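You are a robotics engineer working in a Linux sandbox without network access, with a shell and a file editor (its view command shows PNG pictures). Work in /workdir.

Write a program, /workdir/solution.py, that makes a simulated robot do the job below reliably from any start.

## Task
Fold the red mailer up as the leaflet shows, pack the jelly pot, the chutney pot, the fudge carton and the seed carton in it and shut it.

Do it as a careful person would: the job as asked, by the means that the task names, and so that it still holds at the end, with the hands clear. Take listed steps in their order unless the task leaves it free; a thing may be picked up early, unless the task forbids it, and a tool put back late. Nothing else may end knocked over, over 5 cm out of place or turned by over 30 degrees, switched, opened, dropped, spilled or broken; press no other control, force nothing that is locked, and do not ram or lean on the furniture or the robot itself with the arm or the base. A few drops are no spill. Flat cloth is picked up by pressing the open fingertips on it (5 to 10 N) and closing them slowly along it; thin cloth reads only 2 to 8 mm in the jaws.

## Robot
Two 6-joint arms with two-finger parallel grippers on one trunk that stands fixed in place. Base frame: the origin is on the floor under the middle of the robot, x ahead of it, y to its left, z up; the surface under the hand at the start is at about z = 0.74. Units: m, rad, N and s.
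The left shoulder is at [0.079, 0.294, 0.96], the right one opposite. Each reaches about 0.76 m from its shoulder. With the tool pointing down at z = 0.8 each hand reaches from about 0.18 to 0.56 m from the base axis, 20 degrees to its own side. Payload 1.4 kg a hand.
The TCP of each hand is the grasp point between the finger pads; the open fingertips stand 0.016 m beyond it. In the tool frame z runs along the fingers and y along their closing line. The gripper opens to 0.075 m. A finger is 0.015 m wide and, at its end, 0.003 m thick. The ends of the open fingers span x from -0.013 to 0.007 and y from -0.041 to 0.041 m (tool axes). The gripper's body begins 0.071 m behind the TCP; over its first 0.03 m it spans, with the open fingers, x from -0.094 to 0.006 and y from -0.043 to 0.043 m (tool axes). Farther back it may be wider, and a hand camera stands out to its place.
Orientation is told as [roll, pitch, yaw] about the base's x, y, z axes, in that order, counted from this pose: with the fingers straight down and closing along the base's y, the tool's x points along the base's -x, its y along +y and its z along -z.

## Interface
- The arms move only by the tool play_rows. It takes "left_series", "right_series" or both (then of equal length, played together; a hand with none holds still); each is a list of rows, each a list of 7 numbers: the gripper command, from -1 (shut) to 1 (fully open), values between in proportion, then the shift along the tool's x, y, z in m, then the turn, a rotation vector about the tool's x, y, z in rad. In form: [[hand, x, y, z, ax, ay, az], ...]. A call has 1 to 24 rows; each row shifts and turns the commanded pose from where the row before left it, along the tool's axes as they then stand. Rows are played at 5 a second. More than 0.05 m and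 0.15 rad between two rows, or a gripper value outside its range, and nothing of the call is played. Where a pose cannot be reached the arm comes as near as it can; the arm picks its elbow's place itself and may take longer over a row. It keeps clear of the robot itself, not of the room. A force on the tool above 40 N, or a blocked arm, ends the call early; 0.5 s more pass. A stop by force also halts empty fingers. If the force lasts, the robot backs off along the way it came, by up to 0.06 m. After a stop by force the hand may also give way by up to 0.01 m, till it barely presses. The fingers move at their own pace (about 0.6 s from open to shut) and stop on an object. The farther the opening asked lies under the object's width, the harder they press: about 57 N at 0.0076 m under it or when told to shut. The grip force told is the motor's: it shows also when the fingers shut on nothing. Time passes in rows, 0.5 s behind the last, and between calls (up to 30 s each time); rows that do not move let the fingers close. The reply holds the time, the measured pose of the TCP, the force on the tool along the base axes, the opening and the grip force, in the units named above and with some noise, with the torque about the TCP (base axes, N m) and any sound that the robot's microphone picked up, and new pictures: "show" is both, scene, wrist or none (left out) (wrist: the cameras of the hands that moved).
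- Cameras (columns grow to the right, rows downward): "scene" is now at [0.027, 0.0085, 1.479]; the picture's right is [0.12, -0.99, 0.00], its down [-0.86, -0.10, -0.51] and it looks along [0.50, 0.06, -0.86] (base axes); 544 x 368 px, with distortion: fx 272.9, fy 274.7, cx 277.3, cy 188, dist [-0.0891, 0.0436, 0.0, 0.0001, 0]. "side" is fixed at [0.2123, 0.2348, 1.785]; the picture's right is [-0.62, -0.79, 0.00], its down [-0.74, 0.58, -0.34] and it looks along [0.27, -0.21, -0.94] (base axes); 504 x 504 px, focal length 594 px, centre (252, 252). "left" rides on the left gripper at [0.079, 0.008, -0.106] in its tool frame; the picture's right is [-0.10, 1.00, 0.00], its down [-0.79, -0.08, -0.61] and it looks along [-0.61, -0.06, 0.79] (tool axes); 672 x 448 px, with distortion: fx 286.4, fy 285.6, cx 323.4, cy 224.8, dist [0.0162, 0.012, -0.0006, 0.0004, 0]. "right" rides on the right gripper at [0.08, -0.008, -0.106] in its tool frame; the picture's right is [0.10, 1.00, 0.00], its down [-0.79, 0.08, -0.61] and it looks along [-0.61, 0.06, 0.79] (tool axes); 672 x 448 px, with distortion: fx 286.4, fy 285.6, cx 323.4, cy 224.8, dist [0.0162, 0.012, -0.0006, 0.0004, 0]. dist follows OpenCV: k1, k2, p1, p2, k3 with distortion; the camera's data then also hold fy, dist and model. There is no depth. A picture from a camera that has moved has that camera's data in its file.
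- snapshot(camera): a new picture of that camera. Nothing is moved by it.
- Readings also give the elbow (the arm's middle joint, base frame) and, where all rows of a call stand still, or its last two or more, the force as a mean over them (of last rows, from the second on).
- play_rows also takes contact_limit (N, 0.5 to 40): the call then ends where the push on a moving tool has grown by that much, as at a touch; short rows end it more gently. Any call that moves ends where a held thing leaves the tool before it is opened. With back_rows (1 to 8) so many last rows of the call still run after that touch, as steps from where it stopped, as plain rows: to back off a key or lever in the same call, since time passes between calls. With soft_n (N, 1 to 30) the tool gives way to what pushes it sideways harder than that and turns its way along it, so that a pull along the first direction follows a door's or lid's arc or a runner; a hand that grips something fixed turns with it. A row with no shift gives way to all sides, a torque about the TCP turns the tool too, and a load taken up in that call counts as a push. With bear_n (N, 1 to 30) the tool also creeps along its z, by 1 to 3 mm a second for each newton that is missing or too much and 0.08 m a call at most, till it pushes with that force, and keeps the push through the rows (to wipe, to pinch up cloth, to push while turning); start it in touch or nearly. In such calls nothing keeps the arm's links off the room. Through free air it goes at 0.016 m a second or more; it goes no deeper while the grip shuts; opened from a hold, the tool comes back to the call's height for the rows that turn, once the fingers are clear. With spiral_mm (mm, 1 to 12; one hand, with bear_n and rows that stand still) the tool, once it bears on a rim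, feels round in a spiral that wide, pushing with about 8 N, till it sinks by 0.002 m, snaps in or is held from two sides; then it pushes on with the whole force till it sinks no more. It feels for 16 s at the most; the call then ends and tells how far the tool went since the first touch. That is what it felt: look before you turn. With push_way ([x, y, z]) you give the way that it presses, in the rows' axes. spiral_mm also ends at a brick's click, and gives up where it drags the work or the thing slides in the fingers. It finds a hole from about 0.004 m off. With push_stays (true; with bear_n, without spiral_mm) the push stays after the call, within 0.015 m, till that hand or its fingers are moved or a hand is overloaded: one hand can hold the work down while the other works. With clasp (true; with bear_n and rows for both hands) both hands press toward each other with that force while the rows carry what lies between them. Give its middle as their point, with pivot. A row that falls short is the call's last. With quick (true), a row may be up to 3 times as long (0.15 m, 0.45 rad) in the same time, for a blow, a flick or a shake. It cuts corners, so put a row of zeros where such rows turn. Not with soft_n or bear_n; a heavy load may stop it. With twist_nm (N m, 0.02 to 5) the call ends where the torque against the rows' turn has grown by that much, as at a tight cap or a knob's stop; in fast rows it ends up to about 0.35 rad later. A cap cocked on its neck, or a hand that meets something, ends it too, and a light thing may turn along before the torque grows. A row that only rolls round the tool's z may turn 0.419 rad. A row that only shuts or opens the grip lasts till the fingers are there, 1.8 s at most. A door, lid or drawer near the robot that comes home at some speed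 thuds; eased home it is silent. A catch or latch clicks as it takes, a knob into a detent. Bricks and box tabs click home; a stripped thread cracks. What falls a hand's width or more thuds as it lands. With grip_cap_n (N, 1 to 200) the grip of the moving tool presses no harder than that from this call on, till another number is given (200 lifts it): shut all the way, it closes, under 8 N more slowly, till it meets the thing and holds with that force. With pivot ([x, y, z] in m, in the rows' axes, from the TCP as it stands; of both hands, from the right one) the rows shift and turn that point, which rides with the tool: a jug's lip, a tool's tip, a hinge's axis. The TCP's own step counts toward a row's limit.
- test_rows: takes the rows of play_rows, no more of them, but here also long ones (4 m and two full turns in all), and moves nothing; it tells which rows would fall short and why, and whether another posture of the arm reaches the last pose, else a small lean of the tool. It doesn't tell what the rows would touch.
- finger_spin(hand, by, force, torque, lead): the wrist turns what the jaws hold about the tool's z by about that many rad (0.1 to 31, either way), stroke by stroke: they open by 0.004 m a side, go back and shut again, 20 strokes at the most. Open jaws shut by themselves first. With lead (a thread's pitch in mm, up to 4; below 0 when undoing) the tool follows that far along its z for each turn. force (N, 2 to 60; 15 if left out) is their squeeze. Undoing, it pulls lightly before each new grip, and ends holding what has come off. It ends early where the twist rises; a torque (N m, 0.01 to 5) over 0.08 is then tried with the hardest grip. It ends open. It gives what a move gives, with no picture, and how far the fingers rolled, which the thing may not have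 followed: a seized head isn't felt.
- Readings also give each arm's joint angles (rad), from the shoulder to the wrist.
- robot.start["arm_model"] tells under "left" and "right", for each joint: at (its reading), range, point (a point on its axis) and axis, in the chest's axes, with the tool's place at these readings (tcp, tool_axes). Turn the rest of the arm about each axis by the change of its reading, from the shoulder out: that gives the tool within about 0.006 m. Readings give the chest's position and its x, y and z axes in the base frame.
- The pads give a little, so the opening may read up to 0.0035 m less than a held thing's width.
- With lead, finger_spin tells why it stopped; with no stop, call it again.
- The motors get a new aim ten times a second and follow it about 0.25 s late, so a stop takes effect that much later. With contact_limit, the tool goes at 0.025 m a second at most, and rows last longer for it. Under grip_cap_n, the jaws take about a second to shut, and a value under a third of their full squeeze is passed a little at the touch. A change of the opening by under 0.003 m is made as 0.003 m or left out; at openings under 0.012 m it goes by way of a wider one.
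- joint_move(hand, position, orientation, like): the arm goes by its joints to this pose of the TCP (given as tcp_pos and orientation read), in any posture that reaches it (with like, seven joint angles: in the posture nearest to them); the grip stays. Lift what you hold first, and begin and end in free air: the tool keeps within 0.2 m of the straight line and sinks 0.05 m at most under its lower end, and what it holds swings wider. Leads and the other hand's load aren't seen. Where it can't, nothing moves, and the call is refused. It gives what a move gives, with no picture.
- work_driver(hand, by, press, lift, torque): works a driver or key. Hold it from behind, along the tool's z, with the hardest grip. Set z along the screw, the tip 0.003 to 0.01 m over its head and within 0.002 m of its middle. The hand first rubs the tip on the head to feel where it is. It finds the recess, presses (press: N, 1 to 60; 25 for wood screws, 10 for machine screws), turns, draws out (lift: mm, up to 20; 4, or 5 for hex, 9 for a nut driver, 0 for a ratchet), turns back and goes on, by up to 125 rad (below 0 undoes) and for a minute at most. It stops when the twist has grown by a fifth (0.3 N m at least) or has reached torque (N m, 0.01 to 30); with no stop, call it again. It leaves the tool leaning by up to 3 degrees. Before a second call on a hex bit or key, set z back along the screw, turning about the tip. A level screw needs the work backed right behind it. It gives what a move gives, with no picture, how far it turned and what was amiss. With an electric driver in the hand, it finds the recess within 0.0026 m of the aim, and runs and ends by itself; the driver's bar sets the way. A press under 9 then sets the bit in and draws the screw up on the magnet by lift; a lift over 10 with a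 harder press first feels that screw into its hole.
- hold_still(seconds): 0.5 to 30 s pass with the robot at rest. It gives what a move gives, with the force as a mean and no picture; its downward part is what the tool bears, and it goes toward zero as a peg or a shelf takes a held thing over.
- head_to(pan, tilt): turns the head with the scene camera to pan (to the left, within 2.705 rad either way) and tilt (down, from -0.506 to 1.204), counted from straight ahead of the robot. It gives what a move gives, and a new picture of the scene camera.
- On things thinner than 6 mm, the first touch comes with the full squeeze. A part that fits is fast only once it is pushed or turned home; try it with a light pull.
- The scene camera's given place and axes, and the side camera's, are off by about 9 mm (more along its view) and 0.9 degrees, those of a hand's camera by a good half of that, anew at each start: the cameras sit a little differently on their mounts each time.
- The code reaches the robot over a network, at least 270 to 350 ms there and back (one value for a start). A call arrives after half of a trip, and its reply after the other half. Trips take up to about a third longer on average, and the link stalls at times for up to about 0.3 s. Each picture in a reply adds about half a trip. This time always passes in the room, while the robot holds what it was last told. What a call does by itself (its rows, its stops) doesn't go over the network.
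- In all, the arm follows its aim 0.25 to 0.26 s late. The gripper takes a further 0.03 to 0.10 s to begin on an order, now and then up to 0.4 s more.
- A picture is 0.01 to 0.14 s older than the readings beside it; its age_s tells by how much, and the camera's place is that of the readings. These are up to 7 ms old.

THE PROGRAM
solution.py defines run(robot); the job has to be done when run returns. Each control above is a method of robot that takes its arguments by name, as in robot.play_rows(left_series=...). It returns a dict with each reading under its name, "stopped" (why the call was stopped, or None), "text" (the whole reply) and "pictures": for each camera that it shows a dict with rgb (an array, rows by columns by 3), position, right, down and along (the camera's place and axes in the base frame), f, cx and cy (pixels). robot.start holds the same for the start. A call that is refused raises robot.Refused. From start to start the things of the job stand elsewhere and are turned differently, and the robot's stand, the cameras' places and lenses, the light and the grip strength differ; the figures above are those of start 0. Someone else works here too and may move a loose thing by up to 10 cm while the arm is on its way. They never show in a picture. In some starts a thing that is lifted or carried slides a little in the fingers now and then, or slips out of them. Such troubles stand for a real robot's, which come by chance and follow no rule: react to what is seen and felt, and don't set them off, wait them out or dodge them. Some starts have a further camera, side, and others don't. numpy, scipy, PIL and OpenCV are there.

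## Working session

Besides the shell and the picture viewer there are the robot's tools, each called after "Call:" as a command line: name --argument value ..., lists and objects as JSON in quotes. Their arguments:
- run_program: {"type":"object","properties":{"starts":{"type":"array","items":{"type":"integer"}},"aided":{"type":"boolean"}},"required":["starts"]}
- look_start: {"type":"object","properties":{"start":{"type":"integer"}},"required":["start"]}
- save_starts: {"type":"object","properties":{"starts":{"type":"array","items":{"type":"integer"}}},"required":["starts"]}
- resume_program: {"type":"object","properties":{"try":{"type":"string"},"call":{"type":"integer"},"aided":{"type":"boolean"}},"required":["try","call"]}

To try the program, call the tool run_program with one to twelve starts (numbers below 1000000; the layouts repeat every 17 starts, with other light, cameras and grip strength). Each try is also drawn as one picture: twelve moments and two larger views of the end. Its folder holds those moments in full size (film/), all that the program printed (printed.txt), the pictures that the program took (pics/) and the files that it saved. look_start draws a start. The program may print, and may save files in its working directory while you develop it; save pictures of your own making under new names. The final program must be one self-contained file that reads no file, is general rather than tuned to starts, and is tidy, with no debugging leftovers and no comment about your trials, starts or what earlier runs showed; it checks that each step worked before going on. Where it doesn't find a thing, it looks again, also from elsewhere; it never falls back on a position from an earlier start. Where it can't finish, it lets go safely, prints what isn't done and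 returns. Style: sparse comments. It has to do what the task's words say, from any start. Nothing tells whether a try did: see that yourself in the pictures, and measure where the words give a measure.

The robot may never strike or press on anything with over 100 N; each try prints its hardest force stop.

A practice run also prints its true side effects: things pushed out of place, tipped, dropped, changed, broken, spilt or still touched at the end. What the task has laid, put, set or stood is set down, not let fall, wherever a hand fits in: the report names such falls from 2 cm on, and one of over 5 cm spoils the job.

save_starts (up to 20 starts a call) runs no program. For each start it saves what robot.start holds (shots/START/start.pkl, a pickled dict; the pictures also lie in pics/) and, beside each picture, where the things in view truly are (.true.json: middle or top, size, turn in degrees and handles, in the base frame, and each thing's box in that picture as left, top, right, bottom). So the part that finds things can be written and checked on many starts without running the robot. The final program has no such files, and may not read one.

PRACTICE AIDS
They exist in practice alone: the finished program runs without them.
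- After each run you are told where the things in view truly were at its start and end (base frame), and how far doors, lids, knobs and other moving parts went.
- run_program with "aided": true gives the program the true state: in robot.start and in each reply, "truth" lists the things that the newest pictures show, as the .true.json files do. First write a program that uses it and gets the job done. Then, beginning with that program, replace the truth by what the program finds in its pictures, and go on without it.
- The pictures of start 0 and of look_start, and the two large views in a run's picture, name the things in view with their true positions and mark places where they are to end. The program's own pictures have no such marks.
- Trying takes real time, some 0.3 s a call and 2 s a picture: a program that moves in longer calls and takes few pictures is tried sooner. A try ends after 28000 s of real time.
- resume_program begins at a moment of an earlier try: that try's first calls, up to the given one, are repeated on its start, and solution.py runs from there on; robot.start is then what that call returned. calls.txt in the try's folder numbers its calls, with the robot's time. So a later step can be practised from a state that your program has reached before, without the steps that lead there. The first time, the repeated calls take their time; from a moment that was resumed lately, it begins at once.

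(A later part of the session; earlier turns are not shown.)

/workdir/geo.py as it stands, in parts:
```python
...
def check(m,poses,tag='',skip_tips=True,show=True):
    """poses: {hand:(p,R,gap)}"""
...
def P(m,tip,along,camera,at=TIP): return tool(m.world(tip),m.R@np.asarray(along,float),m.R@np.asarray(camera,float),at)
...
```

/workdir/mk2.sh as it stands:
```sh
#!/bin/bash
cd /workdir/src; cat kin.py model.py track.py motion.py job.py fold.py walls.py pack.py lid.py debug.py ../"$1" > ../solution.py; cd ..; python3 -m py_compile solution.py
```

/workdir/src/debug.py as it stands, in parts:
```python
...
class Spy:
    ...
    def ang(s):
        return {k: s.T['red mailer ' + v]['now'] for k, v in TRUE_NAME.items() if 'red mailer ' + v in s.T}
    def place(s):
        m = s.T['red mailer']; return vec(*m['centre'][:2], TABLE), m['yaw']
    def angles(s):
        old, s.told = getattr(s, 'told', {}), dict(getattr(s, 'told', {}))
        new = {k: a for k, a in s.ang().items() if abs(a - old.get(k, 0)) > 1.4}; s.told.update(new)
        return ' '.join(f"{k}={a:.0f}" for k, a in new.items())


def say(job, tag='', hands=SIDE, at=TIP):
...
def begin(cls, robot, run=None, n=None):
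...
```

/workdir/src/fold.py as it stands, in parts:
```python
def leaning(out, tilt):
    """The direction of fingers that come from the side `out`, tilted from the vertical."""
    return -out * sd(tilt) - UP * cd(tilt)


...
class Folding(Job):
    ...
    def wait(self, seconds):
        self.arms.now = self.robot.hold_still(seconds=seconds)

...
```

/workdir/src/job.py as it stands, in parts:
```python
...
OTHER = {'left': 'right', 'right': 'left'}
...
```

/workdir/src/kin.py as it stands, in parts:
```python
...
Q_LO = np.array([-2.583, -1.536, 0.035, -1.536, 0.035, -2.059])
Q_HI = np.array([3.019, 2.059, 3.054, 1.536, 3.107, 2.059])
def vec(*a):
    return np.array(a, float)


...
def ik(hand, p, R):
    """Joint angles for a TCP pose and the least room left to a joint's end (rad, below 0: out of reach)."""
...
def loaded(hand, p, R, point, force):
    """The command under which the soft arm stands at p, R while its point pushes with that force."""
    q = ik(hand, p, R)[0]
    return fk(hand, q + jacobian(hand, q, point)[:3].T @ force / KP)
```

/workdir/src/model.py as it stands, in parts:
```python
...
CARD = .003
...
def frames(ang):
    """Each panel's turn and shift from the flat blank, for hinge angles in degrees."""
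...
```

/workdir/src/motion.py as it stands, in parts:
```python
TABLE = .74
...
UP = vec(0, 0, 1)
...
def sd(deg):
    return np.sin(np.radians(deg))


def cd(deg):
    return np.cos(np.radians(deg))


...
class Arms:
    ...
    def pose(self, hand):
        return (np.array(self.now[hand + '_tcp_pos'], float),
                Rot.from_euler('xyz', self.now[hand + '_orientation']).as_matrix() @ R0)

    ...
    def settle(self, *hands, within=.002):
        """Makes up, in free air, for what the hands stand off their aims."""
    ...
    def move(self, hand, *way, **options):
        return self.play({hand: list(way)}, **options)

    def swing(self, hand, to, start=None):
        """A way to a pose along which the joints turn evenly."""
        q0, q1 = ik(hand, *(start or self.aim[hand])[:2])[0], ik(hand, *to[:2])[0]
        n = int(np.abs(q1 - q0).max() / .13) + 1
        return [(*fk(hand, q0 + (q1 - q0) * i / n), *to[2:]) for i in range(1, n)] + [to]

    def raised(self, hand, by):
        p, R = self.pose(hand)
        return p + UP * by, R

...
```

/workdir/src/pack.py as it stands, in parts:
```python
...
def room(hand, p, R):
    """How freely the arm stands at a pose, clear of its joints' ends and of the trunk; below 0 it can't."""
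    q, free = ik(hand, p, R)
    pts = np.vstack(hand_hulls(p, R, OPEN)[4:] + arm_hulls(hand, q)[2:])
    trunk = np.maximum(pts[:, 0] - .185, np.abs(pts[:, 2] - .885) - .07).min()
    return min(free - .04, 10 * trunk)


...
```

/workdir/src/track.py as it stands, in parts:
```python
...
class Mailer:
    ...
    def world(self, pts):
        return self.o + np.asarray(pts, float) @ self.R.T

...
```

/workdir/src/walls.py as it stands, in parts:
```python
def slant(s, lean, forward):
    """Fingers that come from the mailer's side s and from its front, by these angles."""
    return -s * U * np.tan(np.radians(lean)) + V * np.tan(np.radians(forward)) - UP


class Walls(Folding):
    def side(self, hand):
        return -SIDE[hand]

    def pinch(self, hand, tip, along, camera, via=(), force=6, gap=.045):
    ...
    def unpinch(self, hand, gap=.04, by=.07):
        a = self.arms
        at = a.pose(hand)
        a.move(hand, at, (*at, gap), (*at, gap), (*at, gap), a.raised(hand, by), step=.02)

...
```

Call:
resume_program --try "runs/045_start9" --call 284 --aided true

```text
start 9: the program ran to its end; ended at 695 s after 47 calls; force stops 0; side effects: none; picture: runs/046_start9/film.png
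truly, at the start (base frame, m): red mailer middle [0.377, -0.114, 0.741], turned -80.0 degrees; jelly pot middle [0.328, 0.328, 0.756], turned -15.0 degrees; red mailer inside top [0.381, -0.114, 0.743], turned -80.0 degrees; chutney pot middle [0.538, 0.393, 0.756], turned 62.0 degrees; fudge carton middle [0.326, -0.467, 0.75], turned 87.0 degrees; seed carton middle [0.398, -0.538, 0.749], turned -38.0 degrees; red mailer left front ear middle [0.27, -0.005, 0.741], turned to -0.0 degrees (shut 90.0, open 0.0); red mailer left wall top middle [0.349, 0.048, 0.741], turned to 0.0 degrees (shut 90.0, open 0.0); red mailer left inner wall middle [0.343, 0.079, 0.741], turned to 0.0 degrees (shut 90.0, open 0.0); red mailer left outer wall middle [0.354, 0.016, 0.741], turned to -0.0 degrees (shut 90.0, open 0.0); red mailer front wall middle [0.291, -0.13, 0.741], turned to 0.0 degrees (shut 90.0, open 0.0); red mailer left back ear middle [0.441, 0.025, 0.741], turned to 0.0 degrees (shut 90.0, open 0.0); red mailer right front ear middle [0.314, -0.253, 0.741], turned to -0.0 degrees (shut 90.0, open 0.0); red mailer right outer wall middle [0.4, -0.245, 0.741], turned to -0.0 degrees (shut 90.0, open 0.0); red mailer right wall top middle [0.406, -0.277, 0.741], turned to 0.0 degrees (shut 90.0, open 0.0); red mailer right inner wall middle [0.412, -0.308, 0.741], turned to 0.0 degrees (shut 90.0, open 0.0)
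truly, at the end (base frame, m): red mailer middle [0.421, -0.004, 0.741], turned -90.0 degrees; jelly pot middle [0.449, 0.038, 0.759], turned -80.0 degrees; red mailer inside top [0.425, -0.004, 0.743], turned -90.0 degrees; chutney pot middle [0.399, 0.043, 0.759], turned 55.0 degrees; fudge carton middle [0.42, -0.063, 0.753], turned 176.0 degrees; seed carton middle [0.425, -0.01, 0.752], turned 1.0 degrees; red mailer right wall top middle [0.42, -0.105, 0.799], turned to 92.2 degrees (shut 90.0, open 0.0); red mailer right lid wing middle [0.458, -0.105, 0.858], turned to 67.2 degrees (shut 90.0, open 0.0); red mailer right inner wall middle [0.42, -0.101, 0.771], turned to 87.1 degrees (shut 90.0, open 0.0); red mailer front wall middle [0.362, -0.004, 0.77], turned to 90.2 degrees (shut 90.0, open 0.0); red mailer right outer wall middle [0.42, -0.108, 0.771], turned to 89.5 degrees (shut 90.0, open 0.0); red mailer lid middle [0.478, -0.004, 0.857], turned to 0.1 degrees (shut 90.0, open 0.0); red mailer left lid wing middle [0.478, 0.109, 0.858], turned to 0.6 degrees (shut 90.0, open 0.0); red mailer left wall top middle [0.421, 0.096, 0.8], turned to 81.3 degrees (shut 90.0, open 0.0); red mailer tuck flap middle [0.477, -0.004, 0.94], turned to -1.2 degrees (shut 90.0, open 0.0); red mailer left front ear middle [0.388, 0.096, 0.769], turned to 89.5 degrees (shut 90.0, open 0.0)
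truly, parts that move: red mailer left front ear turns from 90 (shut) to 0 (open) degrees: -0 at the start, -0 to 89.5 on the way, 89.5 at the end; red mailer left wall top turns from 90 (shut) to 0 (open) degrees: 0 at the start, 0 to 81.3 on the way, 81.3 at the end; red mailer left inner wall turns from 90 (shut) to 0 (open) degrees: 0 at the start, 0 to 98.2 on the way, 97.9 at the end; red mailer left outer wall turns from 90 (shut) to 0 (open) degrees: -0 at the start, -0 to 89.6 on the way, 89.6 at the end; red mailer front wall turns from 90 (shut) to 0 (open) degrees: 0 at the start, 0 to 90.2 on the way, 90.2 at the end; red mailer left back ear turns from 90 (shut) to 0 (open) degrees: 0 at the start, 0 to 89.5 on the way, 89.5 at the end; red mailer right front ear turns from 90 (shut) to 0 (open) degrees: -0 at the start, -0 to 89.5 on the way, 89.5 at the end; red mailer right outer wall turns from 90 (shut) to 0 (open) degrees: -0 at the start, -0 to 89.6 on the way, 89.5 at the end
#5 down r[ 1  8 14] F[-0.   0.4 -1.5] g38 | M[0 0 1] y0 t0 | 
#7 put r[  3   5 125] F[-0.1  0.8 -1.4] g46 | M[0 0 1] y0 t0 | 
jelly pot [-0.041  0.027  0.019] 8.0 0
chutney pot [-0.047 -0.021  0.019] 144.0 0
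fudge carton [ 0.058 -0.002  0.013] 267.0 0
seed carton [0.006 0.003 0.012] 90.0 0
#15 pinch l[-57 -64  34] F[-0.8 -0.4 -2.8] g3 | M[ 1 -3  4] y-1 t2 | 
#19 wing -35 r[119  87 124] F[-0.5 -0.1 -0.9] g0 | M[0 0 4] y0 t2 | 
#20 wing 0 r[129  68 125] F[ 0.  -0.5  0.5] g0 | M[0 0 4] y0 t2 | 
#21 wing 30 r[130  55 130] F[-1.3 -0.4 -1.9] g0 | M[0 0 5] y0 t4 | wingR=6
#22 wing 60 r[132  49 135] F[-4.6  1.4 -4.7] g0 | M[0 0 4] y0 t2 | wingR=13
#23 wing 90 r[120  41 137] F[-3.7 -2.6 -0.6] g0 | M[-2  1  2] y1 t0 | front=87 wingR=44
#24 wing 120 r[ 89  41 139] F[-2.  -1.3 -2. ] g0 | M[-3  2  1] y2 t0 | lid=4 wingR=102
#25 wing 150 r[ 77  35 116] F[-1.5 -1.   0.3] g0 | M[-3  2  2] y2 t0 | lid=-2 wingR=115
#27 off r[ 98 -49 158] F[ 2.3 -4.5  3.1] g0 | M[-3  2  2] y2 t0 | wingR=67
#35 pinch r[ 55 -63  36] F[ 0.4 -0.  -4.6] g3 | M[-1 -3  1] y0 t0 | front=90
  >>#36 ['left hand out of reach, approached as far as the arm can: row 11 (row 11: joint 4 at its end (1 is at the shoulder); short by 0.018 m and 0.0 rad)']
#37 wing -35 l[-116   87  124] F[-0.9 -0.6  1.3] g0 | M[0 0 1] y0 t0 | 
#38 wing 0 l[-125   68  123] F[-2.6 -1.9  2.8] g0 | M[0 0 1] y0 t0 | wingL=2
#39 wing 30 l[-126   57  128] F[-2.  -3.7  3. ] g0 | M[0 0 2] y0 t0 | wingL=5
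#40 wing 60 l[-125   48  132] F[ 0.6 -5.2  2.1] g0 | M[0 0 1] y0 t0 | back=91 wingL=9
#41 wing 90 l[-94  30 132] F[ 3.   4.3 -6.2] g0 | M[0 0 1] y0 t0 | lid=0 wingL=1
#42 wing 120 l[-75  29 124] F[-0.2 -1.6  0.2] g0 | M[0 0 1] y0 t0 | 
#43 wing 150 l[-59  40 125] F[ 0.6  1.  -2.3] g0 | M[0 0 1] y0 t0 | 
#45 off l[-88 -45 158] F[ 0.4  0.3 -2.5] g0 | M[0 0 1] y0 t0 | 
#47 end l[-88 -45 158] F[ 0.8  1.3 -3.3] g0 r[ 57 -60 106] F[0.4 0.  0.5] g30 | M[0 0 1] y0 t0 |
```

```bash
cd /workdir && cat > src/lid.py <<'E'


def coming(s, azimuth, tilt):
    """Fingers and camera of a hand that comes from the mailer's side s (azimuth 0) or from its front (90)."""
    out = s * U * cd(azimuth) - V * sd(azimuth)
    return leaning(out, tilt), out


class Closing(Packing):
    def hold_front(self, hand):
        s = self.side(hand)
        self.pinch(hand, vec(s * .055, -.061, .037), slant(s, 33, 0), s * U, gap=.03)

    def wing(self, hand, upto, hold):
        a, s = self.arms, self.side(hand)
        R, shift = frames({**self.box.ang, 'lid': 0})['lid']

        def at(angle, r=.034, force=0., up=0.):
            tip = vec(s * (.092 + r * cd(angle) + .005 * sd(angle)), .183, CARD / 2 + r * sd(angle) - .005 * cd(angle))
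            tip = R @ tip + shift + UP * up
            azimuth = np.interp(angle, (0, 30, 60, 90, 120, 150), (-20, -8, 10, 30, 50, 65))
            push = self.box.R @ R @ vec(-s * sd(angle), 0, cd(angle)) * force
            return (*loaded(hand, *self.pose(tip, *coming(s, azimuth, 52)), self.box.world(tip), push), 0)

        a.move(hand, *a.swing(hand, at(-8, .11)), at(-25, .08), at(-35))
        a.settle(hand)
        for x in (0, 30, 60, 90, 120, upto):
            a.move(hand, at(x - 15, force=3.5 * (x > 0)), at(x, force=3.5), step=.012)
            say(self, f'wing {x}', [hand])  #D
        self.wait(hold)
        a.move(hand, at(120, force=1), at(90), at(60), at(50, .07), at(50, .11, up=.03), step=.02)
        say(self, 'off', [hand])  #D
E
cat > t2.py <<'E'
from geo import *
base={'back':90,'front':88}
for n in 'RL': base.update({'outer'+n:90,'top'+n:90,'inner'+n:90,'fear'+n:90,'bear'+n:90})
s=1
for angle,r in ((-8,.11),(-25,.08),(-35,.034),(0,.034),(30,.034),(60,.034),(90,.034),(120,.034),(150,.034),(165,.034)):
    m=Mailer((.41,0,TABLE),-90,{**base,'lid':0,'wingR':max(angle,0)}); R,shift=frames(m.ang)['lid']
    tip = R@vec(s * (.092 + r * cd(angle) + .005 * sd(angle)), .183, CARD / 2 + r * sd(angle) - .005 * cd(angle))+shift
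    az = np.interp(angle, (0, 30, 60, 90, 120, 150), (-20, -8, 10, 30, 50, 65))
    check(m,{'right':P(m,tip,*coming(s,az,52)),'left':P(m,vec(-.055,-.061,.037),slant(-1,33,0),-U)},str(angle))
E
python3 t2.py | cut -c1-200
cat > exp/x15.py <<'E'


class T(Closing):
    def look(s):
        s.box = Mailer(*s.robot.place(), s.robot.ang())
def run(robot):
    j = begin(T, robot, '046_start9', 15); a = j.arms; j.look()
    j.wing('right', 160, 5); j.robot.snapshot(camera='scene')
    j.unpinch('left', .03); a.move('left', (*j.pose(vec(-.22, -.04, .13), slant(-1, 40, 10), -U), 0)); j.look()
    j.hold_front('right'); j.look(); j.wing('left', 160, 5); j.robot.snapshot(camera='scene')
    j.unpinch('right', .03); say(j, 'end')
E
./mk2.sh exp/x15.py
```

```text
-8 | r room -0.18(J4) body 291 tab 114 fingA-wingR 66 | l room 0.93(J3) body 132 tab 77 fingA-front 0 | hh 229
-25 | r room -0.21(J4) body 309 tab 114 fingB-wingR 42 | l room 0.93(J3) body 132 tab 77 fingA-front 0 | hh 204
-35 | r room 0.02(J4) body 295 tab 114 fingB-wingR 16 | l room 0.93(J3) body 132 tab 77 fingA-front 0 | hh 159
0 | r room 0.10(J4) body 276 tab 114 fingB-wingR 0 | l room 0.93(J3) body 132 tab 77 fingA-front 0 | hh 156
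30 | r room 0.50(J6) body 256 tab 114 fingB-wingR 3 | l room 0.93(J3) body 132 tab 77 fingA-front 0 | hh 146
60 | r room 0.71(J5) body 218 tab 114 fingB-wingR 5 | l room 0.93(J3) body 132 tab 77 fingA-front 0 | hh 129
90 | r room 0.83(J3) body 159 tab 114 fingB-wingR 7 | l room 0.93(J3) body 132 tab 77 fingA-front 0 | hh 110
120 | r room 0.74(J3) body 122 tab 114 fingB-wingR 8 | l room 0.93(J3) body 132 tab 77 fingA-front 0 | hh 90
150 | r room 0.81(J3) body 112 tab 114 fingA-wingR 7 | l room 0.93(J3) body 132 tab 77 fingA-front 0 | hh 61
165 | r room 0.85(J3) body 120 tab 114 fingA-wingR 5 | l room 0.93(J3) body 132 tab 77 fingA-front 0 | hh 57
```

Call:
resume_program --try "runs/046_start9" --call 299 --aided true

```text
start 9: the program ran to its end; ended at 696 s after 29 calls; force stops 0; side effects: none; picture: runs/047_start9/film.png
truly, at the start (base frame, m): red mailer middle [0.377, -0.114, 0.741], turned -80.0 degrees; jelly pot middle [0.328, 0.328, 0.756], turned -15.0 degrees; red mailer inside top [0.381, -0.114, 0.743], turned -80.0 degrees; chutney pot middle [0.538, 0.393, 0.756], turned 62.0 degrees; fudge carton middle [0.326, -0.467, 0.75], turned 87.0 degrees; seed carton middle [0.398, -0.538, 0.749], turned -38.0 degrees; red mailer left front ear middle [0.27, -0.005, 0.741], turned to -0.0 degrees (shut 90.0, open 0.0); red mailer left wall top middle [0.349, 0.048, 0.741], turned to 0.0 degrees (shut 90.0, open 0.0); red mailer left inner wall middle [0.343, 0.079, 0.741], turned to 0.0 degrees (shut 90.0, open 0.0); red mailer left outer wall middle [0.354, 0.016, 0.741], turned to -0.0 degrees (shut 90.0, open 0.0); red mailer front wall middle [0.291, -0.13, 0.741], turned to 0.0 degrees (shut 90.0, open 0.0);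 red mailer left back ear middle [0.441, 0.025, 0.741], turned to 0.0 degrees (shut 90.0, open 0.0); red mailer right front ear middle [0.314, -0.253, 0.741], turned to -0.0 degrees (shut 90.0, open 0.0); red mailer right outer wall middle [0.4, -0.245, 0.741], turned to -0.0 degrees (shut 90.0, open 0.0); red mailer right wall top middle [0.406, -0.277, 0.741], turned to 0.0 degrees (shut 90.0, open 0.0); red mailer right inner wall middle [0.412, -0.308, 0.741], turned to 0.0 degrees (shut 90.0, open 0.0)
truly, at the end (base frame, m): red mailer middle [0.421, -0.004, 0.741], turned -89.0 degrees; jelly pot middle [0.448, 0.039, 0.759], turned -79.0 degrees; red mailer inside top [0.425, -0.004, 0.743], turned -89.0 degrees; chutney pot middle [0.399, 0.042, 0.759], turned 56.0 degrees; fudge carton middle [0.421, -0.063, 0.753], turned 177.0 degrees; seed carton middle [0.426, -0.01, 0.752], turned 2.0 degrees; red mailer right wall top middle [0.423, -0.105, 0.799], turned to 92.2 degrees (shut 90.0, open 0.0); red mailer right lid wing middle [0.462, -0.11, 0.857], turned to 48.0 degrees (shut 90.0, open 0.0); red mailer left lid wing middle [0.459, 0.102, 0.857], turned to 49.1 degrees (shut 90.0, open 0.0); red mailer right front ear middle [0.39, -0.105, 0.769], turned to 89.5 degrees (shut 90.0, open 0.0); red mailer front wall middle [0.362, -0.005, 0.77], turned to 89.8 degrees (shut 90.0, open 0.0); red mailer right inner wall middle [0.423, -0.101, 0.771], turned to 87.1 degrees (shut 90.0, open 0.0); red mailer right outer wall middle [0.423, -0.108, 0.771], turned to 89.5 degrees (shut 90.0, open 0.0); red mailer lid middle [0.477, -0.004, 0.857], turned to 1.7 degrees (shut 90.0, open 0.0); red mailer left wall top middle [0.42, 0.096, 0.8], turned to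 81.2 degrees (shut 90.0, open 0.0); red mailer right back ear middle [0.455, -0.104, 0.769], turned to 89.5 degrees (shut 90.0, open 0.0)
truly, parts that move: red mailer left front ear turns from 90 (shut) to 0 (open) degrees: -0 at the start, -0 to -0 on the way, -0 at the end; red mailer left wall top turns from 90 (shut) to 0 (open) degrees: 0 at the start, 0 to 81.2 on the way, 81.2 at the end; red mailer left inner wall turns from 90 (shut) to 0 (open) degrees: 0 at the start, 0 to 98.1 on the way, 98 at the end; red mailer left outer wall turns from 90 (shut) to 0 (open) degrees: -0 at the start, -0 to 89.6 on the way, 89.6 at the end; red mailer front wall turns from 90 (shut) to 0 (open) degrees: 0 at the start, 0 to 91.3 on the way, 89.8 at the end; red mailer left back ear turns from 90 (shut) to 0 (open) degrees: 0 at the start, 0 to 0 on the way, 0 at the end; red mailer right front ear turns from 90 (shut) to 0 (open) degrees: -0 at the start, -0 to 89.5 on the way, 89.5 at the end; red mailer right outer wall turns from 90 (shut) to 0 (open) degrees: -0 at the start, -0 to 89.5 on the way, 89.5 at the end
  >>#1 ['right hand out of reach, approached as far as the arm can: row 10 (row 10: joint 4 at its end (1 is at the shoulder); short by 0.009 m and 0.052 rad)']
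#2 wing 0 r[127  49 123] F[-0.9 -1.2 -2.1] g0 | M[0 0 5] y0 t3 | wingR=3
#3 wing 30 r[120  41 124] F[-2.2 -1.7 -2.7] g0 | M[0 0 6] y0 t5 | back=91 wingR=6
#4 wing 60 r[107  36 128] F[-2.9 -1.1 -3.3] g0 | M[ 0 -1  7] y0 t6 | front=90 lid=7 wingR=13
#5 wing 90 r[ 95  36 133] F[-4.1  0.4 -3.1] g0 | M[ 0 -1  7] y0 t6 | wingR=39
#6 wing 120 r[ 88  47 135] F[-4.6  1.1 -2.5] g0 | M[-2  2  6] y2 t4 | lid=5 wingR=66
#7 wing 160 r[ 80  66 134] F[-1.  -5.   5.1] g0 | M[-8  8  4] y5 t2 | front=88 lid=3 wingR=85
#9 off r[169 -19 154] F[-1.5  0.1 -2.8] g0 | M[-6  4  3] y3 t2 | lid=2 wingR=48
#18 pinch r[ 55 -62  40] F[-0.  -0.1 -5.1] g2 | M[ 0 -2  1] y0 t0 | 
  >>#19 ['left hand out of reach, approached as far as the arm can: row 10 (row 10: joint 4, 6 at its end (1 is at the shoulder); short by 0.005 m and 0.035 rad']
#20 wing 0 l[-126   52  120] F[ 0.8 -1.8 -2. ] g0 | M[-1 -1  2] y0 t0 | front=90 wingL=6
#21 wing 30 l[-122   41  119] F[ 1.3 -2.5 -0.6] g0 | M[-1 -2  3] y1 t1 | wingL=8
#22 wing 60 l[-112   35  123] F[ 2.7 -2.3 -1.8] g0 | M[-2 -3  3] y1 t1 | wingL=20
#23 wing 90 l[-108   33  119] F[ 6.1  0.1 -2.5] g0 | M[-1 -3  3] y1 t1 | wingL=41
#24 wing 120 l[-101   39  120] F[ 4.6 -1.9  2.2] g0 | M[2 0 5] y-1 t2 | front=91 lid=7 wingL=66
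#25 wing 160 l[-95  56 120] F[ 2.1 -7.3  8.5] g0 | M[4 3 4] y-2 t1 | lid=2 wingL=84
#27 off l[-167  -22  151] F[ 0.1 -0.4 -0.8] g0 | M[ 2 -1  1] y0 t0 | front=90 wingL=49
#29 end l[-167  -22  151] F[ 0.1 -0.4 -0.8] g0 r[ 56 -60 117] F[-0.8  0.4 -2.3] g31 | M[ 2 -2  1] y0 t0 |
```

```bash
cd /workdir
cat > t2.py <<'E'
from geo import *
base={'back':90,'front':88}
for n in 'RL': base.update({'outer'+n:90,'top'+n:90,'inner'+n:90,'fear'+n:90,'bear'+n:90})
s=1
for x in (.39,.42):
  m=Mailer((x,0,TABLE),-90,{**base,'lid':0})
  for tilt in (52,62,72):
    print(x,tilt,[[round(ik('right',*P(m,vec(u,v,.125),*coming(1,az,tilt)))[1],2) for az in (-20,-10,0)] for u,v in ((.19,.075),(.16,.09),(.128,.08),(0,.07))])
m=Mailer((.41,0,TABLE),-90,{**base,'lid':0})
for lean in (25,35,45,55):
  for lid in (0,-12):
    o=[]
    for th in (0,30,60,80,100,115):
        mm=Mailer(m.o,-90,{**base,'lid':lid,'tuck':th,'wingR':88,'wingL':88}); R,t=frames(mm.ang)['tuck']
        ps=P(mm,R@vec(.015,.254,.0015)+t,R@vec(-sd(lean),-cd(lean),0),R@U)
        q,rm=ik('right',*ps); o.append(f"{rm:.2f}/J{np.argmin(np.minimum(q-Q_LO,Q_HI-q))+1}/{room('right',*ps):.2f}")
    print(lean,lid,o)
E
python3 t2.py | cut -c1-200 | sed 's/np.float64//g'
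```

```text
0.39 52 [[(-0.04), (0.19), (0.46)], [(-0.01), (0.3), (0.58)], [(0.12), (0.42), (0.64)], [(0.44), np.
0.39 62 [[(-0.25), (0.01), (0.33)], [(-0.24), (0.14), (0.45)], [(-0.07), (0.28), (0.46)], [(0.45), n
0.39 72 [[(-0.57), (-0.27), (0.11)], [(-0.61), (-0.12), (0.28)], [(-0.38), (0.06), (0.28)], [(0.28),
0.42 52 [[(-0.18), (0.15), (0.46)], [(-0.23), (0.18), (0.53)], [(-0.05), (0.32), (0.64)], [(0.26), n
0.42 62 [[(-0.51), (-0.03), (0.34)], [(-0.52), (0.03), (0.45)], [(-0.31), (0.23), (0.46)], [(0.24), 
0.42 72 [[(-0.8), (-0.33), (0.13)], [(-0.73), (-0.26), (0.28)], [(-0.65), (0.01), (0.28)], [(0.12), 
25 0 ['0.23/J4/0.19', '1.07/J6/1.03', '0.77/J3/0.56', '0.33/J4/-0.06', '-0.38/J4/-0.42', '-0.70/J4/-0.74']
25 -12 ['-0.67/J4/-0.71', '0.75/J4/0.71', '0.95/J6/0.91', '0.74/J3/0.28', '0.05/J4/-0.06', '-0.40/J4/-0.44']
35 0 ['0.45/J4/0.41', '1.02/J6/0.98', '0.68/J3/0.47', '0.24/J4/-0.02', '-0.41/J4/-0.45', '-0.70/J4/-0.74']
35 -12 ['-0.44/J4/-0.48', '0.92/J4/0.88', '0.90/J6/0.86', '0.66/J3/0.31', '-0.00/J4/-0.04', '-0.42/J4/-0.46']
45 0 ['0.65/J4/0.61', '1.00/J6/0.96', '0.62/J3/0.36', '0.18/J4/0.00', '-0.41/J4/-0.45', '-0.68/J4/-0.72']
45 -12 ['-0.08/J4/-0.12', '0.97/J5/0.93', '0.86/J3/0.77', '0.60/J4/0.40', '-0.03/J4/-0.07', '-0.41/J4/-0.45']
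55 0 ['0.67/J5/0.63', '0.88/J5/0.84', '0.60/J3/0.42', '0.14/J4/0.04', '-0.38/J4/-0.42', '-0.63/J4/-0.67']
55 -12 ['0.42/J4/0.38', '0.78/J5/0.74', '0.82/J3/0.78', '0.53/J4/0.37', '-0.03/J4/-0.07', '-0.37/J4/-0.41']
```

```bash
cd /workdir && cat > src/lid.py <<'E'


def coming(s, azimuth, tilt):
    """Fingers and camera of a hand that comes from the mailer's side s (azimuth 0) or from its front (90)."""
    out = s * U * cd(azimuth) - V * sd(azimuth)
    return leaning(out, tilt), out


def on_panel(name, point, **angles):
    """A point of the flat blank and its panel's turn, with the tray up and the lid's hinges at these angles."""
    R, shift = frames({'back': 90, **angles})[name]
    return R @ np.asarray(point, float) + shift, R


class Closing(Packing):
    def tuck_grip(self, hand, lid=0, tuck=0, out=0., down=0):
        s = self.side(hand)
        along = vec(-s * sd(45), -cd(45), 0)
        tip, R = on_panel('tuck', vec(s * .015, .254, CARD / 2) - along * out, lid=lid, tuck=tuck)
        return loaded(hand, *self.pose(tip, R @ along, s * U), self.box.world(tip), -UP * down)

    def hold_tuck(self, hand):
        a, lid = self.arms, self.box.ang['lid'] + self.box.ang['back'] - 90
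        a.move(hand, *a.swing(hand, (*self.tuck_grip(hand, 0, 25, .12), .05)), (*self.tuck_grip(hand, lid, 0, .06), .05))
        a.settle(hand)
        at = self.tuck_grip(hand, lid)
        a.move(hand, at, (*at, .012), (*at, .012), (*at, 0), (*at, 0), (*at, 0), self.tuck_grip(hand, down=5), step=.02)
        say(self, 'tuck held', [hand])  #D

    def let_tuck_go(self, hand, lid=0, tuck=0):
        a = self.arms
        at = a.pose(hand)
        a.move(hand, at, *[(*at, .04)] * 3, self.tuck_grip(hand, lid, tuck, .07), step=.02)

    def wing(self, hand, upto, hold):
        a, s = self.arms, self.side(hand)

        def at(angle, r=.037, force=0., up=0.):
            tip, R = on_panel('lid', (s * (.092 + r * cd(angle) + .005 * sd(angle)), .183, CARD / 2 + r * sd(angle) - .005 * cd(angle)))
            azimuth = np.interp(angle, (-35, -8, 0, 30, 60, 90, 120, 150), (-14, -8, -14, -8, 10, 30, 50, 65))
            push = self.box.R @ R @ vec(-s * sd(angle), 0, cd(angle)) * force
            return (*loaded(hand, *self.pose(tip + UP * up, *coming(s, azimuth, 50)), self.box.world(tip), push), 0)

        a.move(hand, *a.swing(hand, at(-8, .11)), at(-25, .08), at(-35))
        a.settle(hand)
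        for x in (0, 30, 60, 90, 120, upto):
            a.move(hand, at(x - 15, force=3.5 * (x > 0)), at(x, force=3.5), step=.012)
            say(self, f'wing {x}')  #D
        self.wait(hold)
        a.move(hand, at(120, force=1), at(90), at(60), at(50, .07), at(50, .11, up=.03), step=.02)
        say(self, 'off', [hand])  #D

    def crease_tuck(self, hand):
        a = self.arms
        a.move(hand, *[self.tuck_grip(hand, -x / 7.5, x, down=4) for x in range(15, 91, 15)])
        self.wait(5)
        say(self, 'creased', [hand])  #D
        a.move(hand, *[self.tuck_grip(hand, 0, x, down=2) for x in (70, 52)])
        self.let_tuck_go(hand, 0, 52)
        say(self, 'let go', [hand])  #D
E
cat > exp/x16.py <<'E'


class T(Closing):
    def look(s):
        s.box = Mailer(*s.robot.place(), s.robot.ang())
def run(robot):
    j = begin(T, robot, '046_start9', 9); a = j.arms; j.look()
    j.hold_tuck('left'); j.look(); j.wing('right', 160, 5); j.robot.snapshot(camera='scene')
    j.let_tuck_go('left'); a.move('left', *a.swing('left', (*j.pose(vec(-.24, .0, .15), *coming(-1, 10, 45)), 0))); j.look()
    j.hold_tuck('right'); j.look(); j.wing('left', 160, 5); j.robot.snapshot(camera='scene')
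    j.crease_tuck('right'); j.robot.snapshot(camera='scene'); say(j, 'end')
E
./mk2.sh exp/x16.py
```

```text
(no output)
```

Call:
resume_program --try "runs/046_start9" --call 293 --aided true

```text
start 9: the program ran to its end; ended at 712 s after 39 calls; force stops 0; side effects: none; picture: runs/048_start9/film.png
truly, at the start (base frame, m): red mailer middle [0.377, -0.114, 0.741], turned -80.0 degrees; jelly pot middle [0.328, 0.328, 0.756], turned -15.0 degrees; red mailer inside top [0.381, -0.114, 0.743], turned -80.0 degrees; chutney pot middle [0.538, 0.393, 0.756], turned 62.0 degrees; fudge carton middle [0.326, -0.467, 0.75], turned 87.0 degrees; seed carton middle [0.398, -0.538, 0.749], turned -38.0 degrees; red mailer left front ear middle [0.27, -0.005, 0.741], turned to -0.0 degrees (shut 90.0, open 0.0); red mailer left wall top middle [0.349, 0.048, 0.741], turned to 0.0 degrees (shut 90.0, open 0.0); red mailer left inner wall middle [0.343, 0.079, 0.741], turned to 0.0 degrees (shut 90.0, open 0.0); red mailer left outer wall middle [0.354, 0.016, 0.741], turned to -0.0 degrees (shut 90.0, open 0.0); red mailer front wall middle [0.291, -0.13, 0.741], turned to 0.0 degrees (shut 90.0, open 0.0); red mailer left back ear middle [0.441, 0.025, 0.741], turned to 0.0 degrees (shut 90.0, open 0.0); red mailer right front ear middle [0.314, -0.253, 0.741], turned to -0.0 degrees (shut 90.0, open 0.0); red mailer right outer wall middle [0.4, -0.245, 0.741], turned to -0.0 degrees (shut 90.0, open 0.0); red mailer right wall top middle [0.406, -0.277, 0.741], turned to 0.0 degrees (shut 90.0, open 0.0); red mailer right inner wall middle [0.412, -0.308, 0.741], turned to 0.0 degrees (shut 90.0, open 0.0)
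truly, at the end (base frame, m): red mailer middle [0.425, -0.006, 0.741], turned -91.0 degrees; jelly pot middle [0.452, 0.036, 0.759], turned -83.0 degrees; red mailer inside top [0.429, -0.006, 0.743], turned -91.0 degrees; chutney pot middle [0.405, 0.042, 0.759], turned 53.0 degrees; fudge carton middle [0.422, -0.064, 0.753], turned 175.0 degrees; seed carton middle [0.428, -0.012, 0.752], turned -1.0 degrees; red mailer tuck flap middle [0.469, -0.007, 0.931], turned to 50.6 degrees (shut 90.0, open 0.0); red mailer left lid wing middle [0.468, 0.083, 0.859], turned to 95.6 degrees (shut 90.0, open 0.0); red mailer right lid wing middle [0.463, -0.095, 0.859], turned to 99.9 degrees (shut 90.0, open 0.0); red mailer left wall top middle [0.427, 0.094, 0.8], turned to 81.1 degrees (shut 90.0, open 0.0); red mailer lid middle [0.486, -0.007, 0.857], turned to -1.6 degrees (shut 90.0, open 0.0); red mailer left outer wall middle [0.427, 0.098, 0.771], turned to 89.6 degrees (shut 90.0, open 0.0); red mailer left front ear middle [0.394, 0.095, 0.769], turned to 89.5 degrees (shut 90.0, open 0.0); red mailer left inner wall middle [0.427, 0.091, 0.772], turned to 98.1 degrees (shut 90.0, open 0.0); red mailer left back ear middle [0.46, 0.094, 0.769], turned to 89.5 degrees (shut 90.0, open 0.0); red mailer right wall top middle [0.422, -0.106, 0.799], turned to 92.4 degrees (shut 90.0, open 0.0)
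truly, parts that move: red mailer left front ear turns from 90 (shut) to 0 (open) degrees: -0 at the start, -0 to 89.5 on the way, 89.5 at the end; red mailer left wall top turns from 90 (shut) to 0 (open) degrees: 0 at the start, 0 to 81.1 on the way, 81.1 at the end; red mailer left inner wall turns from 90 (shut) to 0 (open) degrees: 0 at the start, 0 to 98.1 on the way, 98.1 at the end; red mailer left outer wall turns from 90 (shut) to 0 (open) degrees: -0 at the start, -0 to 89.6 on the way, 89.6 at the end; red mailer front wall turns from 90 (shut) to 0 (open) degrees: 0 at the start, 0 to 89.5 on the way, 89.5 at the end; red mailer left back ear turns from 90 (shut) to 0 (open) degrees: 0 at the start, 0 to 89.5 on the way, 89.5 at the end; red mailer right front ear turns from 90 (shut) to 0 (open) degrees: -0 at the start, -0 to -0 on the way, -0 at the end; red mailer right outer wall turns from 90 (shut) to 0 (open) degrees: -0 at the start, -0 to 89.5 on the way, 89.5 at the end
#4 tuck held l[-16  59 206] F[-0.4 -0.6 -3.9] g2 | M[0 2 1] y0 t0 | lid=0 tuck=7
#8 wing 0 l[-16  57 206] F[-0.5 -0.6 -3.7] g2 r[126  52 120] F[ 0.5 -1.5  1.1] g0 | M[0 0 1] y0 t0 | wingR=10
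#9 wing 30 l[-16  54 206] F[-0.3 -0.1 -4.1] g2 r[124  44 120] F[-1.7 -2.5 -0.7] g0 | M[ 0 -1  1] y-1 t0 | tuck=6 wingR=20
#10 wing 60 l[-16  54 206] F[-0.3 -0.1 -4.1] g2 r[114  31 121] F[-3.1 -1.6 -0.5] g0 | M[ 0 -1  1] y-1 t0 | back=90 wingR=52
#11 wing 90 l[-16  54 206] F[-0.4 -0.1 -3.9] g2 r[ 92  23 126] F[-2.6  0.1  0. ] g0 | M[ 0 -1  1] y-1 t0 | wingR=94
#12 wing 120 l[-16  54 206] F[-0.4 -0.2 -3.9] g2 r[ 71  29 129] F[-1.6  1.2  0. ] g0 | M[ 0 -1  1] y-1 t0 | wingR=130
#13 wing 160 l[-17  57 206] F[-0.5 -0.7 -3.3] g2 r[ 57  51 129] F[ 0.2 -0.6  2.6] g0 | M[0 2 1] y0 t0 | wingR=168
#15 off r[166 -19 153] F[ 0.7 -0.6  1.7] g0 | M[0 2 1] y0 t0 | tuck=7 wingR=100
#22 tuck held r[ 16  60 198] F[ 0.6 -0.5 -4. ] g2 | M[0 0 1] y0 t0 | tuck=2
#26 wing 0 l[-130   55  126] F[ 0.3 -1.8  0.8] g0 r[ 16  56 198] F[ 0.5  0.  -4.2] g2 | M[ 0 -1  1] y1 t0 | tuck=-1 wingL=12
#27 wing 30 l[-126   40  123] F[ 1.6 -2.5 -0.1] g0 r[ 16  53 198] F[ 0.2  0.4 -4.4] g2 | M[ 1 -2  1] y1 t0 | tuck=-3 wingL=30
#28 wing 60 l[-116   26  124] F[ 3.7 -0.9 -0.4] g0 r[ 16  53 198] F[ 0.2  0.4 -4.4] g2 | M[ 1 -2  1] y1 t0 | wingL=60
#29 wing 90 l[-92  18 130] F[ 3.7  1.6 -1.5] g0 r[ 16  55 198] F[ 0.3  0.2 -4.2] g2 | M[ 1 -3  1] y1 t0 | tuck=-1 wingL=104
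#30 wing 120 l[-70  28 137] F[ 2.6  2.7 -2.2] g0 r[ 15  56 198] F[ 0.5 -0.1 -4. ] g2 | M[ 0 -3  1] y1 t0 | lid=-1 tuck=1 wingL=133
#31 wing 160 l[-57  51 139] F[ 1.5  2.3 -1.4] g0 r[ 15  58 198] F[ 0.6 -0.3 -3.9] g2 | M[ 0 -3  1] y1 t0 | wingL=163
#33 off l[-167  -22  160] F[ 1.5  0.8 -1.4] g0 | M[ 0 -3  1] y1 t0 | wingL=96
#36 creased r[ 15  58 175] F[-1.9  4.  -4.6] g2 | M[ 0 -2  5] y1 t4 | back=89 lid=-5 tuck=88
#38 let go r[ 64   3 225] F[-2.7  3.7 -3.1] g40 | M[-1 -4  1] y0 t0 | lid=-2 tuck=51
#39 end l[-168  -23  159] F[ 1.4  0.8 -1.3] g0 r[ 64   3 225] F[-2.7  3.7 -3.1] g40 | M[-1 -4  1] y0 t0 |
```

```bash
cd /workdir
python3 - <<'E'
s=open('/workdir/src/lid.py').read()
s+='''
    def fold_tuck(self, hand):
        """The front fingertip rolls the tuck down while the other backs the lid; then the jaws crease it flat."""
        a, s = self.arms, self.side(hand)

        def at(angle, r=.036, down=0., up=0.):
            tip = on_panel('tuck', (s * .01, .232 + r, -.001), tuck=angle)[0] + UP * up
            gap = .063 - tip[1]
            pose = self.pose(tip + V * gap / 2, slant(s, 40, 0), s * U)
            return (*loaded(hand, *pose, self.box.world(tip), -UP * down), gap)

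        a.move(hand, at(45, up=.045), at(45, up=.015))
        a.settle(hand)
        for x, f in ((55, 1), (70, 3), (90, 5), (110, 5), (130, 5), (150, 4)):
            a.move(hand, at(x, down=f), at(x, down=f), step=.01, grip_cap_n=15)
            say(self, f'tuck {x}', [hand])  #D
        end = at(170)[:2]
        a.move(hand, (*end, .014), (*end, .014), *[(*end, 0)] * 5)
        self.wait(6)
        say(self, 'flat', [hand])  #D
        a.move(hand, *[at(x) for x in (150, 130, 110, 90)], at(90, up=.04), step=.012, grip_cap_n=200)
        say(self, 'off', [hand])  #D

    def shut(self, hand):
        a, s, other = self.arms, self.side(hand), OTHER[hand]

        def at(angle, d=.085, force=0., off=.005):
            tip, R = on_panel('lid', (0, .1172 + d, -off), lid=angle)
            pose = self.pose(tip, *coming(s, np.interp(angle, (0, 45, 90), (-14, -5, 15)), np.interp(angle, (0, 90), (48, 30))))
            return (*loaded(hand, *pose, self.box.world(tip), self.box.R @ (R @ UP * force)), 0)

        a.move(other, *a.swing(other, (*self.pose(vec(-s * .03, -.11, .06), *coming(-s, 30, 45)), 0)),
               self.pose(vec(0, -.064, .03), *coming(-s, 30, 45)))
        a.move(hand, at(-15, .15), at(-15))
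        for x in (15, 30, 45, 55, 62, 70, 80, 90):
            a.move(hand, at(x, force=2.5), step=.01)
            say(self, f'lid {x}', [hand])  #D
        a.move(hand, at(90, force=10), step=.01)
        say(self, 'pressed', [hand])  #D
        self.robot.snapshot(camera=other)
        self.wait(4)
        a.move(hand, at(90), at(80), at(60), at(40), at(30, off=.03), step=.01)
        say(self, 'off', [hand])  #D
'''
open('/workdir/src/lid.py','w').write(s)
E
cat > exp/x17.py <<'E'


class T(Closing):
    def look(s):
        s.box = Mailer(*s.robot.place(), s.robot.ang())
def run(robot):
    j = begin(T, robot, '048_start9', 39); a = j.arms; j.look()
    a.move('right', a.raised('right', .04))
    j.fold_tuck('right'); j.robot.snapshot(camera='scene'); j.look()
    j.shut('right'); j.robot.snapshot(camera='scene'); j.robot.snapshot(camera='left'); say(j, 'end')
E
./mk2.sh exp/x17.py
```

```text
(no output)
```

Call:
resume_program --try "runs/048_start9" --call 332 --aided true

```text
start 9: the program ran to its end; ended at 767 s after 30 calls; force stops 0; side effects: gift mailer front is still touched; gift mailer lid is still touched; gift mailer flap is still touched; picture: runs/049_start9/film.png
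truly, at the start (base frame, m): red mailer middle [0.377, -0.114, 0.741], turned -80.0 degrees; jelly pot middle [0.328, 0.328, 0.756], turned -15.0 degrees; red mailer inside top [0.381, -0.114, 0.743], turned -80.0 degrees; chutney pot middle [0.538, 0.393, 0.756], turned 62.0 degrees; fudge carton middle [0.326, -0.467, 0.75], turned 87.0 degrees; seed carton middle [0.398, -0.538, 0.749], turned -38.0 degrees; red mailer left front ear middle [0.27, -0.005, 0.741], turned to -0.0 degrees (shut 90.0, open 0.0); red mailer left wall top middle [0.349, 0.048, 0.741], turned to 0.0 degrees (shut 90.0, open 0.0); red mailer left inner wall middle [0.343, 0.079, 0.741], turned to 0.0 degrees (shut 90.0, open 0.0); red mailer left outer wall middle [0.354, 0.016, 0.741], turned to -0.0 degrees (shut 90.0, open 0.0); red mailer front wall middle [0.291, -0.13, 0.741], turned to 0.0 degrees (shut 90.0, open 0.0); red mailer left back ear middle [0.441, 0.025, 0.741], turned to 0.0 degrees (shut 90.0, open 0.0); red mailer right front ear middle [0.314, -0.253, 0.741], turned to -0.0 degrees (shut 90.0, open 0.0); red mailer right outer wall middle [0.4, -0.245, 0.741], turned to -0.0 degrees (shut 90.0, open 0.0); red mailer right wall top middle [0.406, -0.277, 0.741], turned to 0.0 degrees (shut 90.0, open 0.0); red mailer right inner wall middle [0.412, -0.308, 0.741], turned to 0.0 degrees (shut 90.0, open 0.0)
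truly, at the end (base frame, m): red mailer middle [0.397, 0.002, 0.741], turned -101.0 degrees; jelly pot middle [0.432, 0.04, 0.759], turned -93.0 degrees; red mailer inside top [0.401, 0.002, 0.743], turned -101.0 degrees; chutney pot middle [0.386, 0.054, 0.759], turned 43.0 degrees; fudge carton middle [0.385, -0.055, 0.753], turned 166.0 degrees; seed carton middle [0.4, -0.004, 0.752], turned -11.0 degrees; red mailer lid middle [0.419, -0.002, 0.845], turned to 36.4 degrees (shut 90.0, open 0.0); red mailer front wall middle [0.34, 0.014, 0.77], turned to 90.7 degrees (shut 90.0, open 0.0); red mailer tuck flap middle [0.365, 0.009, 0.906], turned to 13.9 degrees (shut 90.0, open 0.0); red mailer right lid wing middle [0.385, -0.085, 0.833], turned to 99.6 degrees (shut 90.0, open 0.0); red mailer back wall middle [0.454, -0.009, 0.771], turned to 91.3 degrees (shut 90.0, open 0.0); red mailer left lid wing middle [0.42, 0.09, 0.833], turned to 95.4 degrees (shut 90.0, open 0.0); red mailer right wall top middle [0.377, -0.096, 0.799], turned to 92.0 degrees (shut 90.0, open 0.0); red mailer left inner wall middle [0.416, 0.097, 0.772], turned to 97.9 degrees (shut 90.0, open 0.0); red mailer right inner wall middle [0.378, -0.092, 0.771], turned to 87.3 degrees (shut 90.0, open 0.0); red mailer left wall top middle [0.417, 0.101, 0.8], turned to 81.3 degrees (shut 90.0, open 0.0)
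truly, parts that move: red mailer left front ear turns from 90 (shut) to 0 (open) degrees: -0 at the start, -0 to 89.5 on the way, 89.5 at the end; red mailer left wall top turns from 90 (shut) to 0 (open) degrees: 0 at the start, 0 to 81.3 on the way, 81.3 at the end; red mailer left inner wall turns from 90 (shut) to 0 (open) degrees: 0 at the start, 0 to 98.1 on the way, 97.9 at the end; red mailer left outer wall turns from 90 (shut) to 0 (open) degrees: -0 at the start, -0 to 89.6 on the way, 89.6 at the end; red mailer front wall turns from 90 (shut) to 0 (open) degrees: 0 at the start, 0 to 90.7 on the way, 90.7 at the end; red mailer left back ear turns from 90 (shut) to 0 (open) degrees: 0 at the start, 0 to 89.5 on the way, 89.5 at the end; red mailer right front ear turns from 90 (shut) to 0 (open) degrees: -0 at the start, -0 to -0 on the way, -0 at the end; red mailer right outer wall turns from 90 (shut) to 0 (open) degrees: -0 at the start, -0 to 89.5 on the way, 89.5 at the end
#5 tuck 55 r[ 11  48 197] F[ 0.8 -0.7  0.8] g32 | M[0 0 1] y0 t0 | lid=2 tuck=53
#6 tuck 70 r[ 15  47 183] F[ 0.7 -1.1  0.6] g37 | M[0 0 1] y0 t0 | back=91 lid=9
#7 tuck 90 r[ 15  43 175] F[ 0.1 -0.2 -3. ] g40 | M[0 0 1] y0 t0 | lid=15
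#8 tuck 110 r[ 15  35 169] F[-1.6  1.9 -7. ] g40 | M[0 0 1] y0 t0 | lid=19 tuck=63
#9 tuck 130 r[ 15  29 166] F[ -2.7   3.4 -10. ] g35 | M[0 0 1] y0 t0 | lid=21
#10 tuck 150 r[ 10  34 166] F[ -3.1   3.9 -11.3] g24 | M[-4  9  1] y1 t0 | 
#12 flat r[  8  62 150] F[-0.3 -0.3 -1.8] g0 | M[-8 14  1] y1 t0 | lid=10 tuck=50
#13 off r[ 13  42 216] F[ 1.5 -0.9  3.1] g41 | M[ -6 -12   1] y-9 t0 | lid=8
#17 lid 15 r[  6  37 139] F[ 0.1 -2.   0.2] g0 | M[0 0 2] y0 t0 | lid=14
#18 lid 30 r[  6  26 137] F[-0.  -3.  -0.7] g0 | M[ 0 -1  2] y0 t1 | lid=22
#19 lid 45 r[  3  22 132] F[-1.4 -3.7 -3.5] g0 | M[ 0 -1  1] y0 t0 | lid=26 tuck=46
#20 lid 55 r[  1  21 130] F[-1.5 -4.4 -4.3] g0 | M[ 0 -2  1] y0 t0 | tuck=42
#21 lid 62 r[ -2  19 125] F[-1.5 -4.4 -4.8] g0 | M[ 0 -4  1] y0 t0 | lid=29 tuck=35
#22 lid 70 r[ -5  19 119] F[-1.3 -4.5 -5.3] g0 | M[ 0 -4  1] y0 t0 | lid=32 tuck=28
#23 lid 80 r[ -8  19 112] F[-2.  -4.  -7.2] g0 | M[-1 -5  1] y-1 t0 | lid=34 tuck=20
#24 lid 90 r[-10  21 105] F[-2.8 -2.8 -9.6] g0 | M[-1 -5  1] y-1 t0 | lid=37
#25 pressed r[-10  22  93] F[ -0.4  -5.  -10.8] g0 | M[-1 -5  1] y-1 t0 | lid=42 tuck=3
  >>#28 ['right hand out of reach, approached as far as the arm can: row 10 (row 10: the arm would meet the other arm; short by 0.006 m and 0.035 rad)']
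#28 off r[ -8   9 110] F[-0.1  0.  -0.1] g0 | M[  1 -16   1] y-1 t0 | lid=36 tuck=14
#30 end l[ -2 -78  25] F[0.7 1.8 0.3] g0 r[ -8   9 110] F[-0.1  0.  -0.1] g0 | M[  1 -16   1] y-1 t0 |
```

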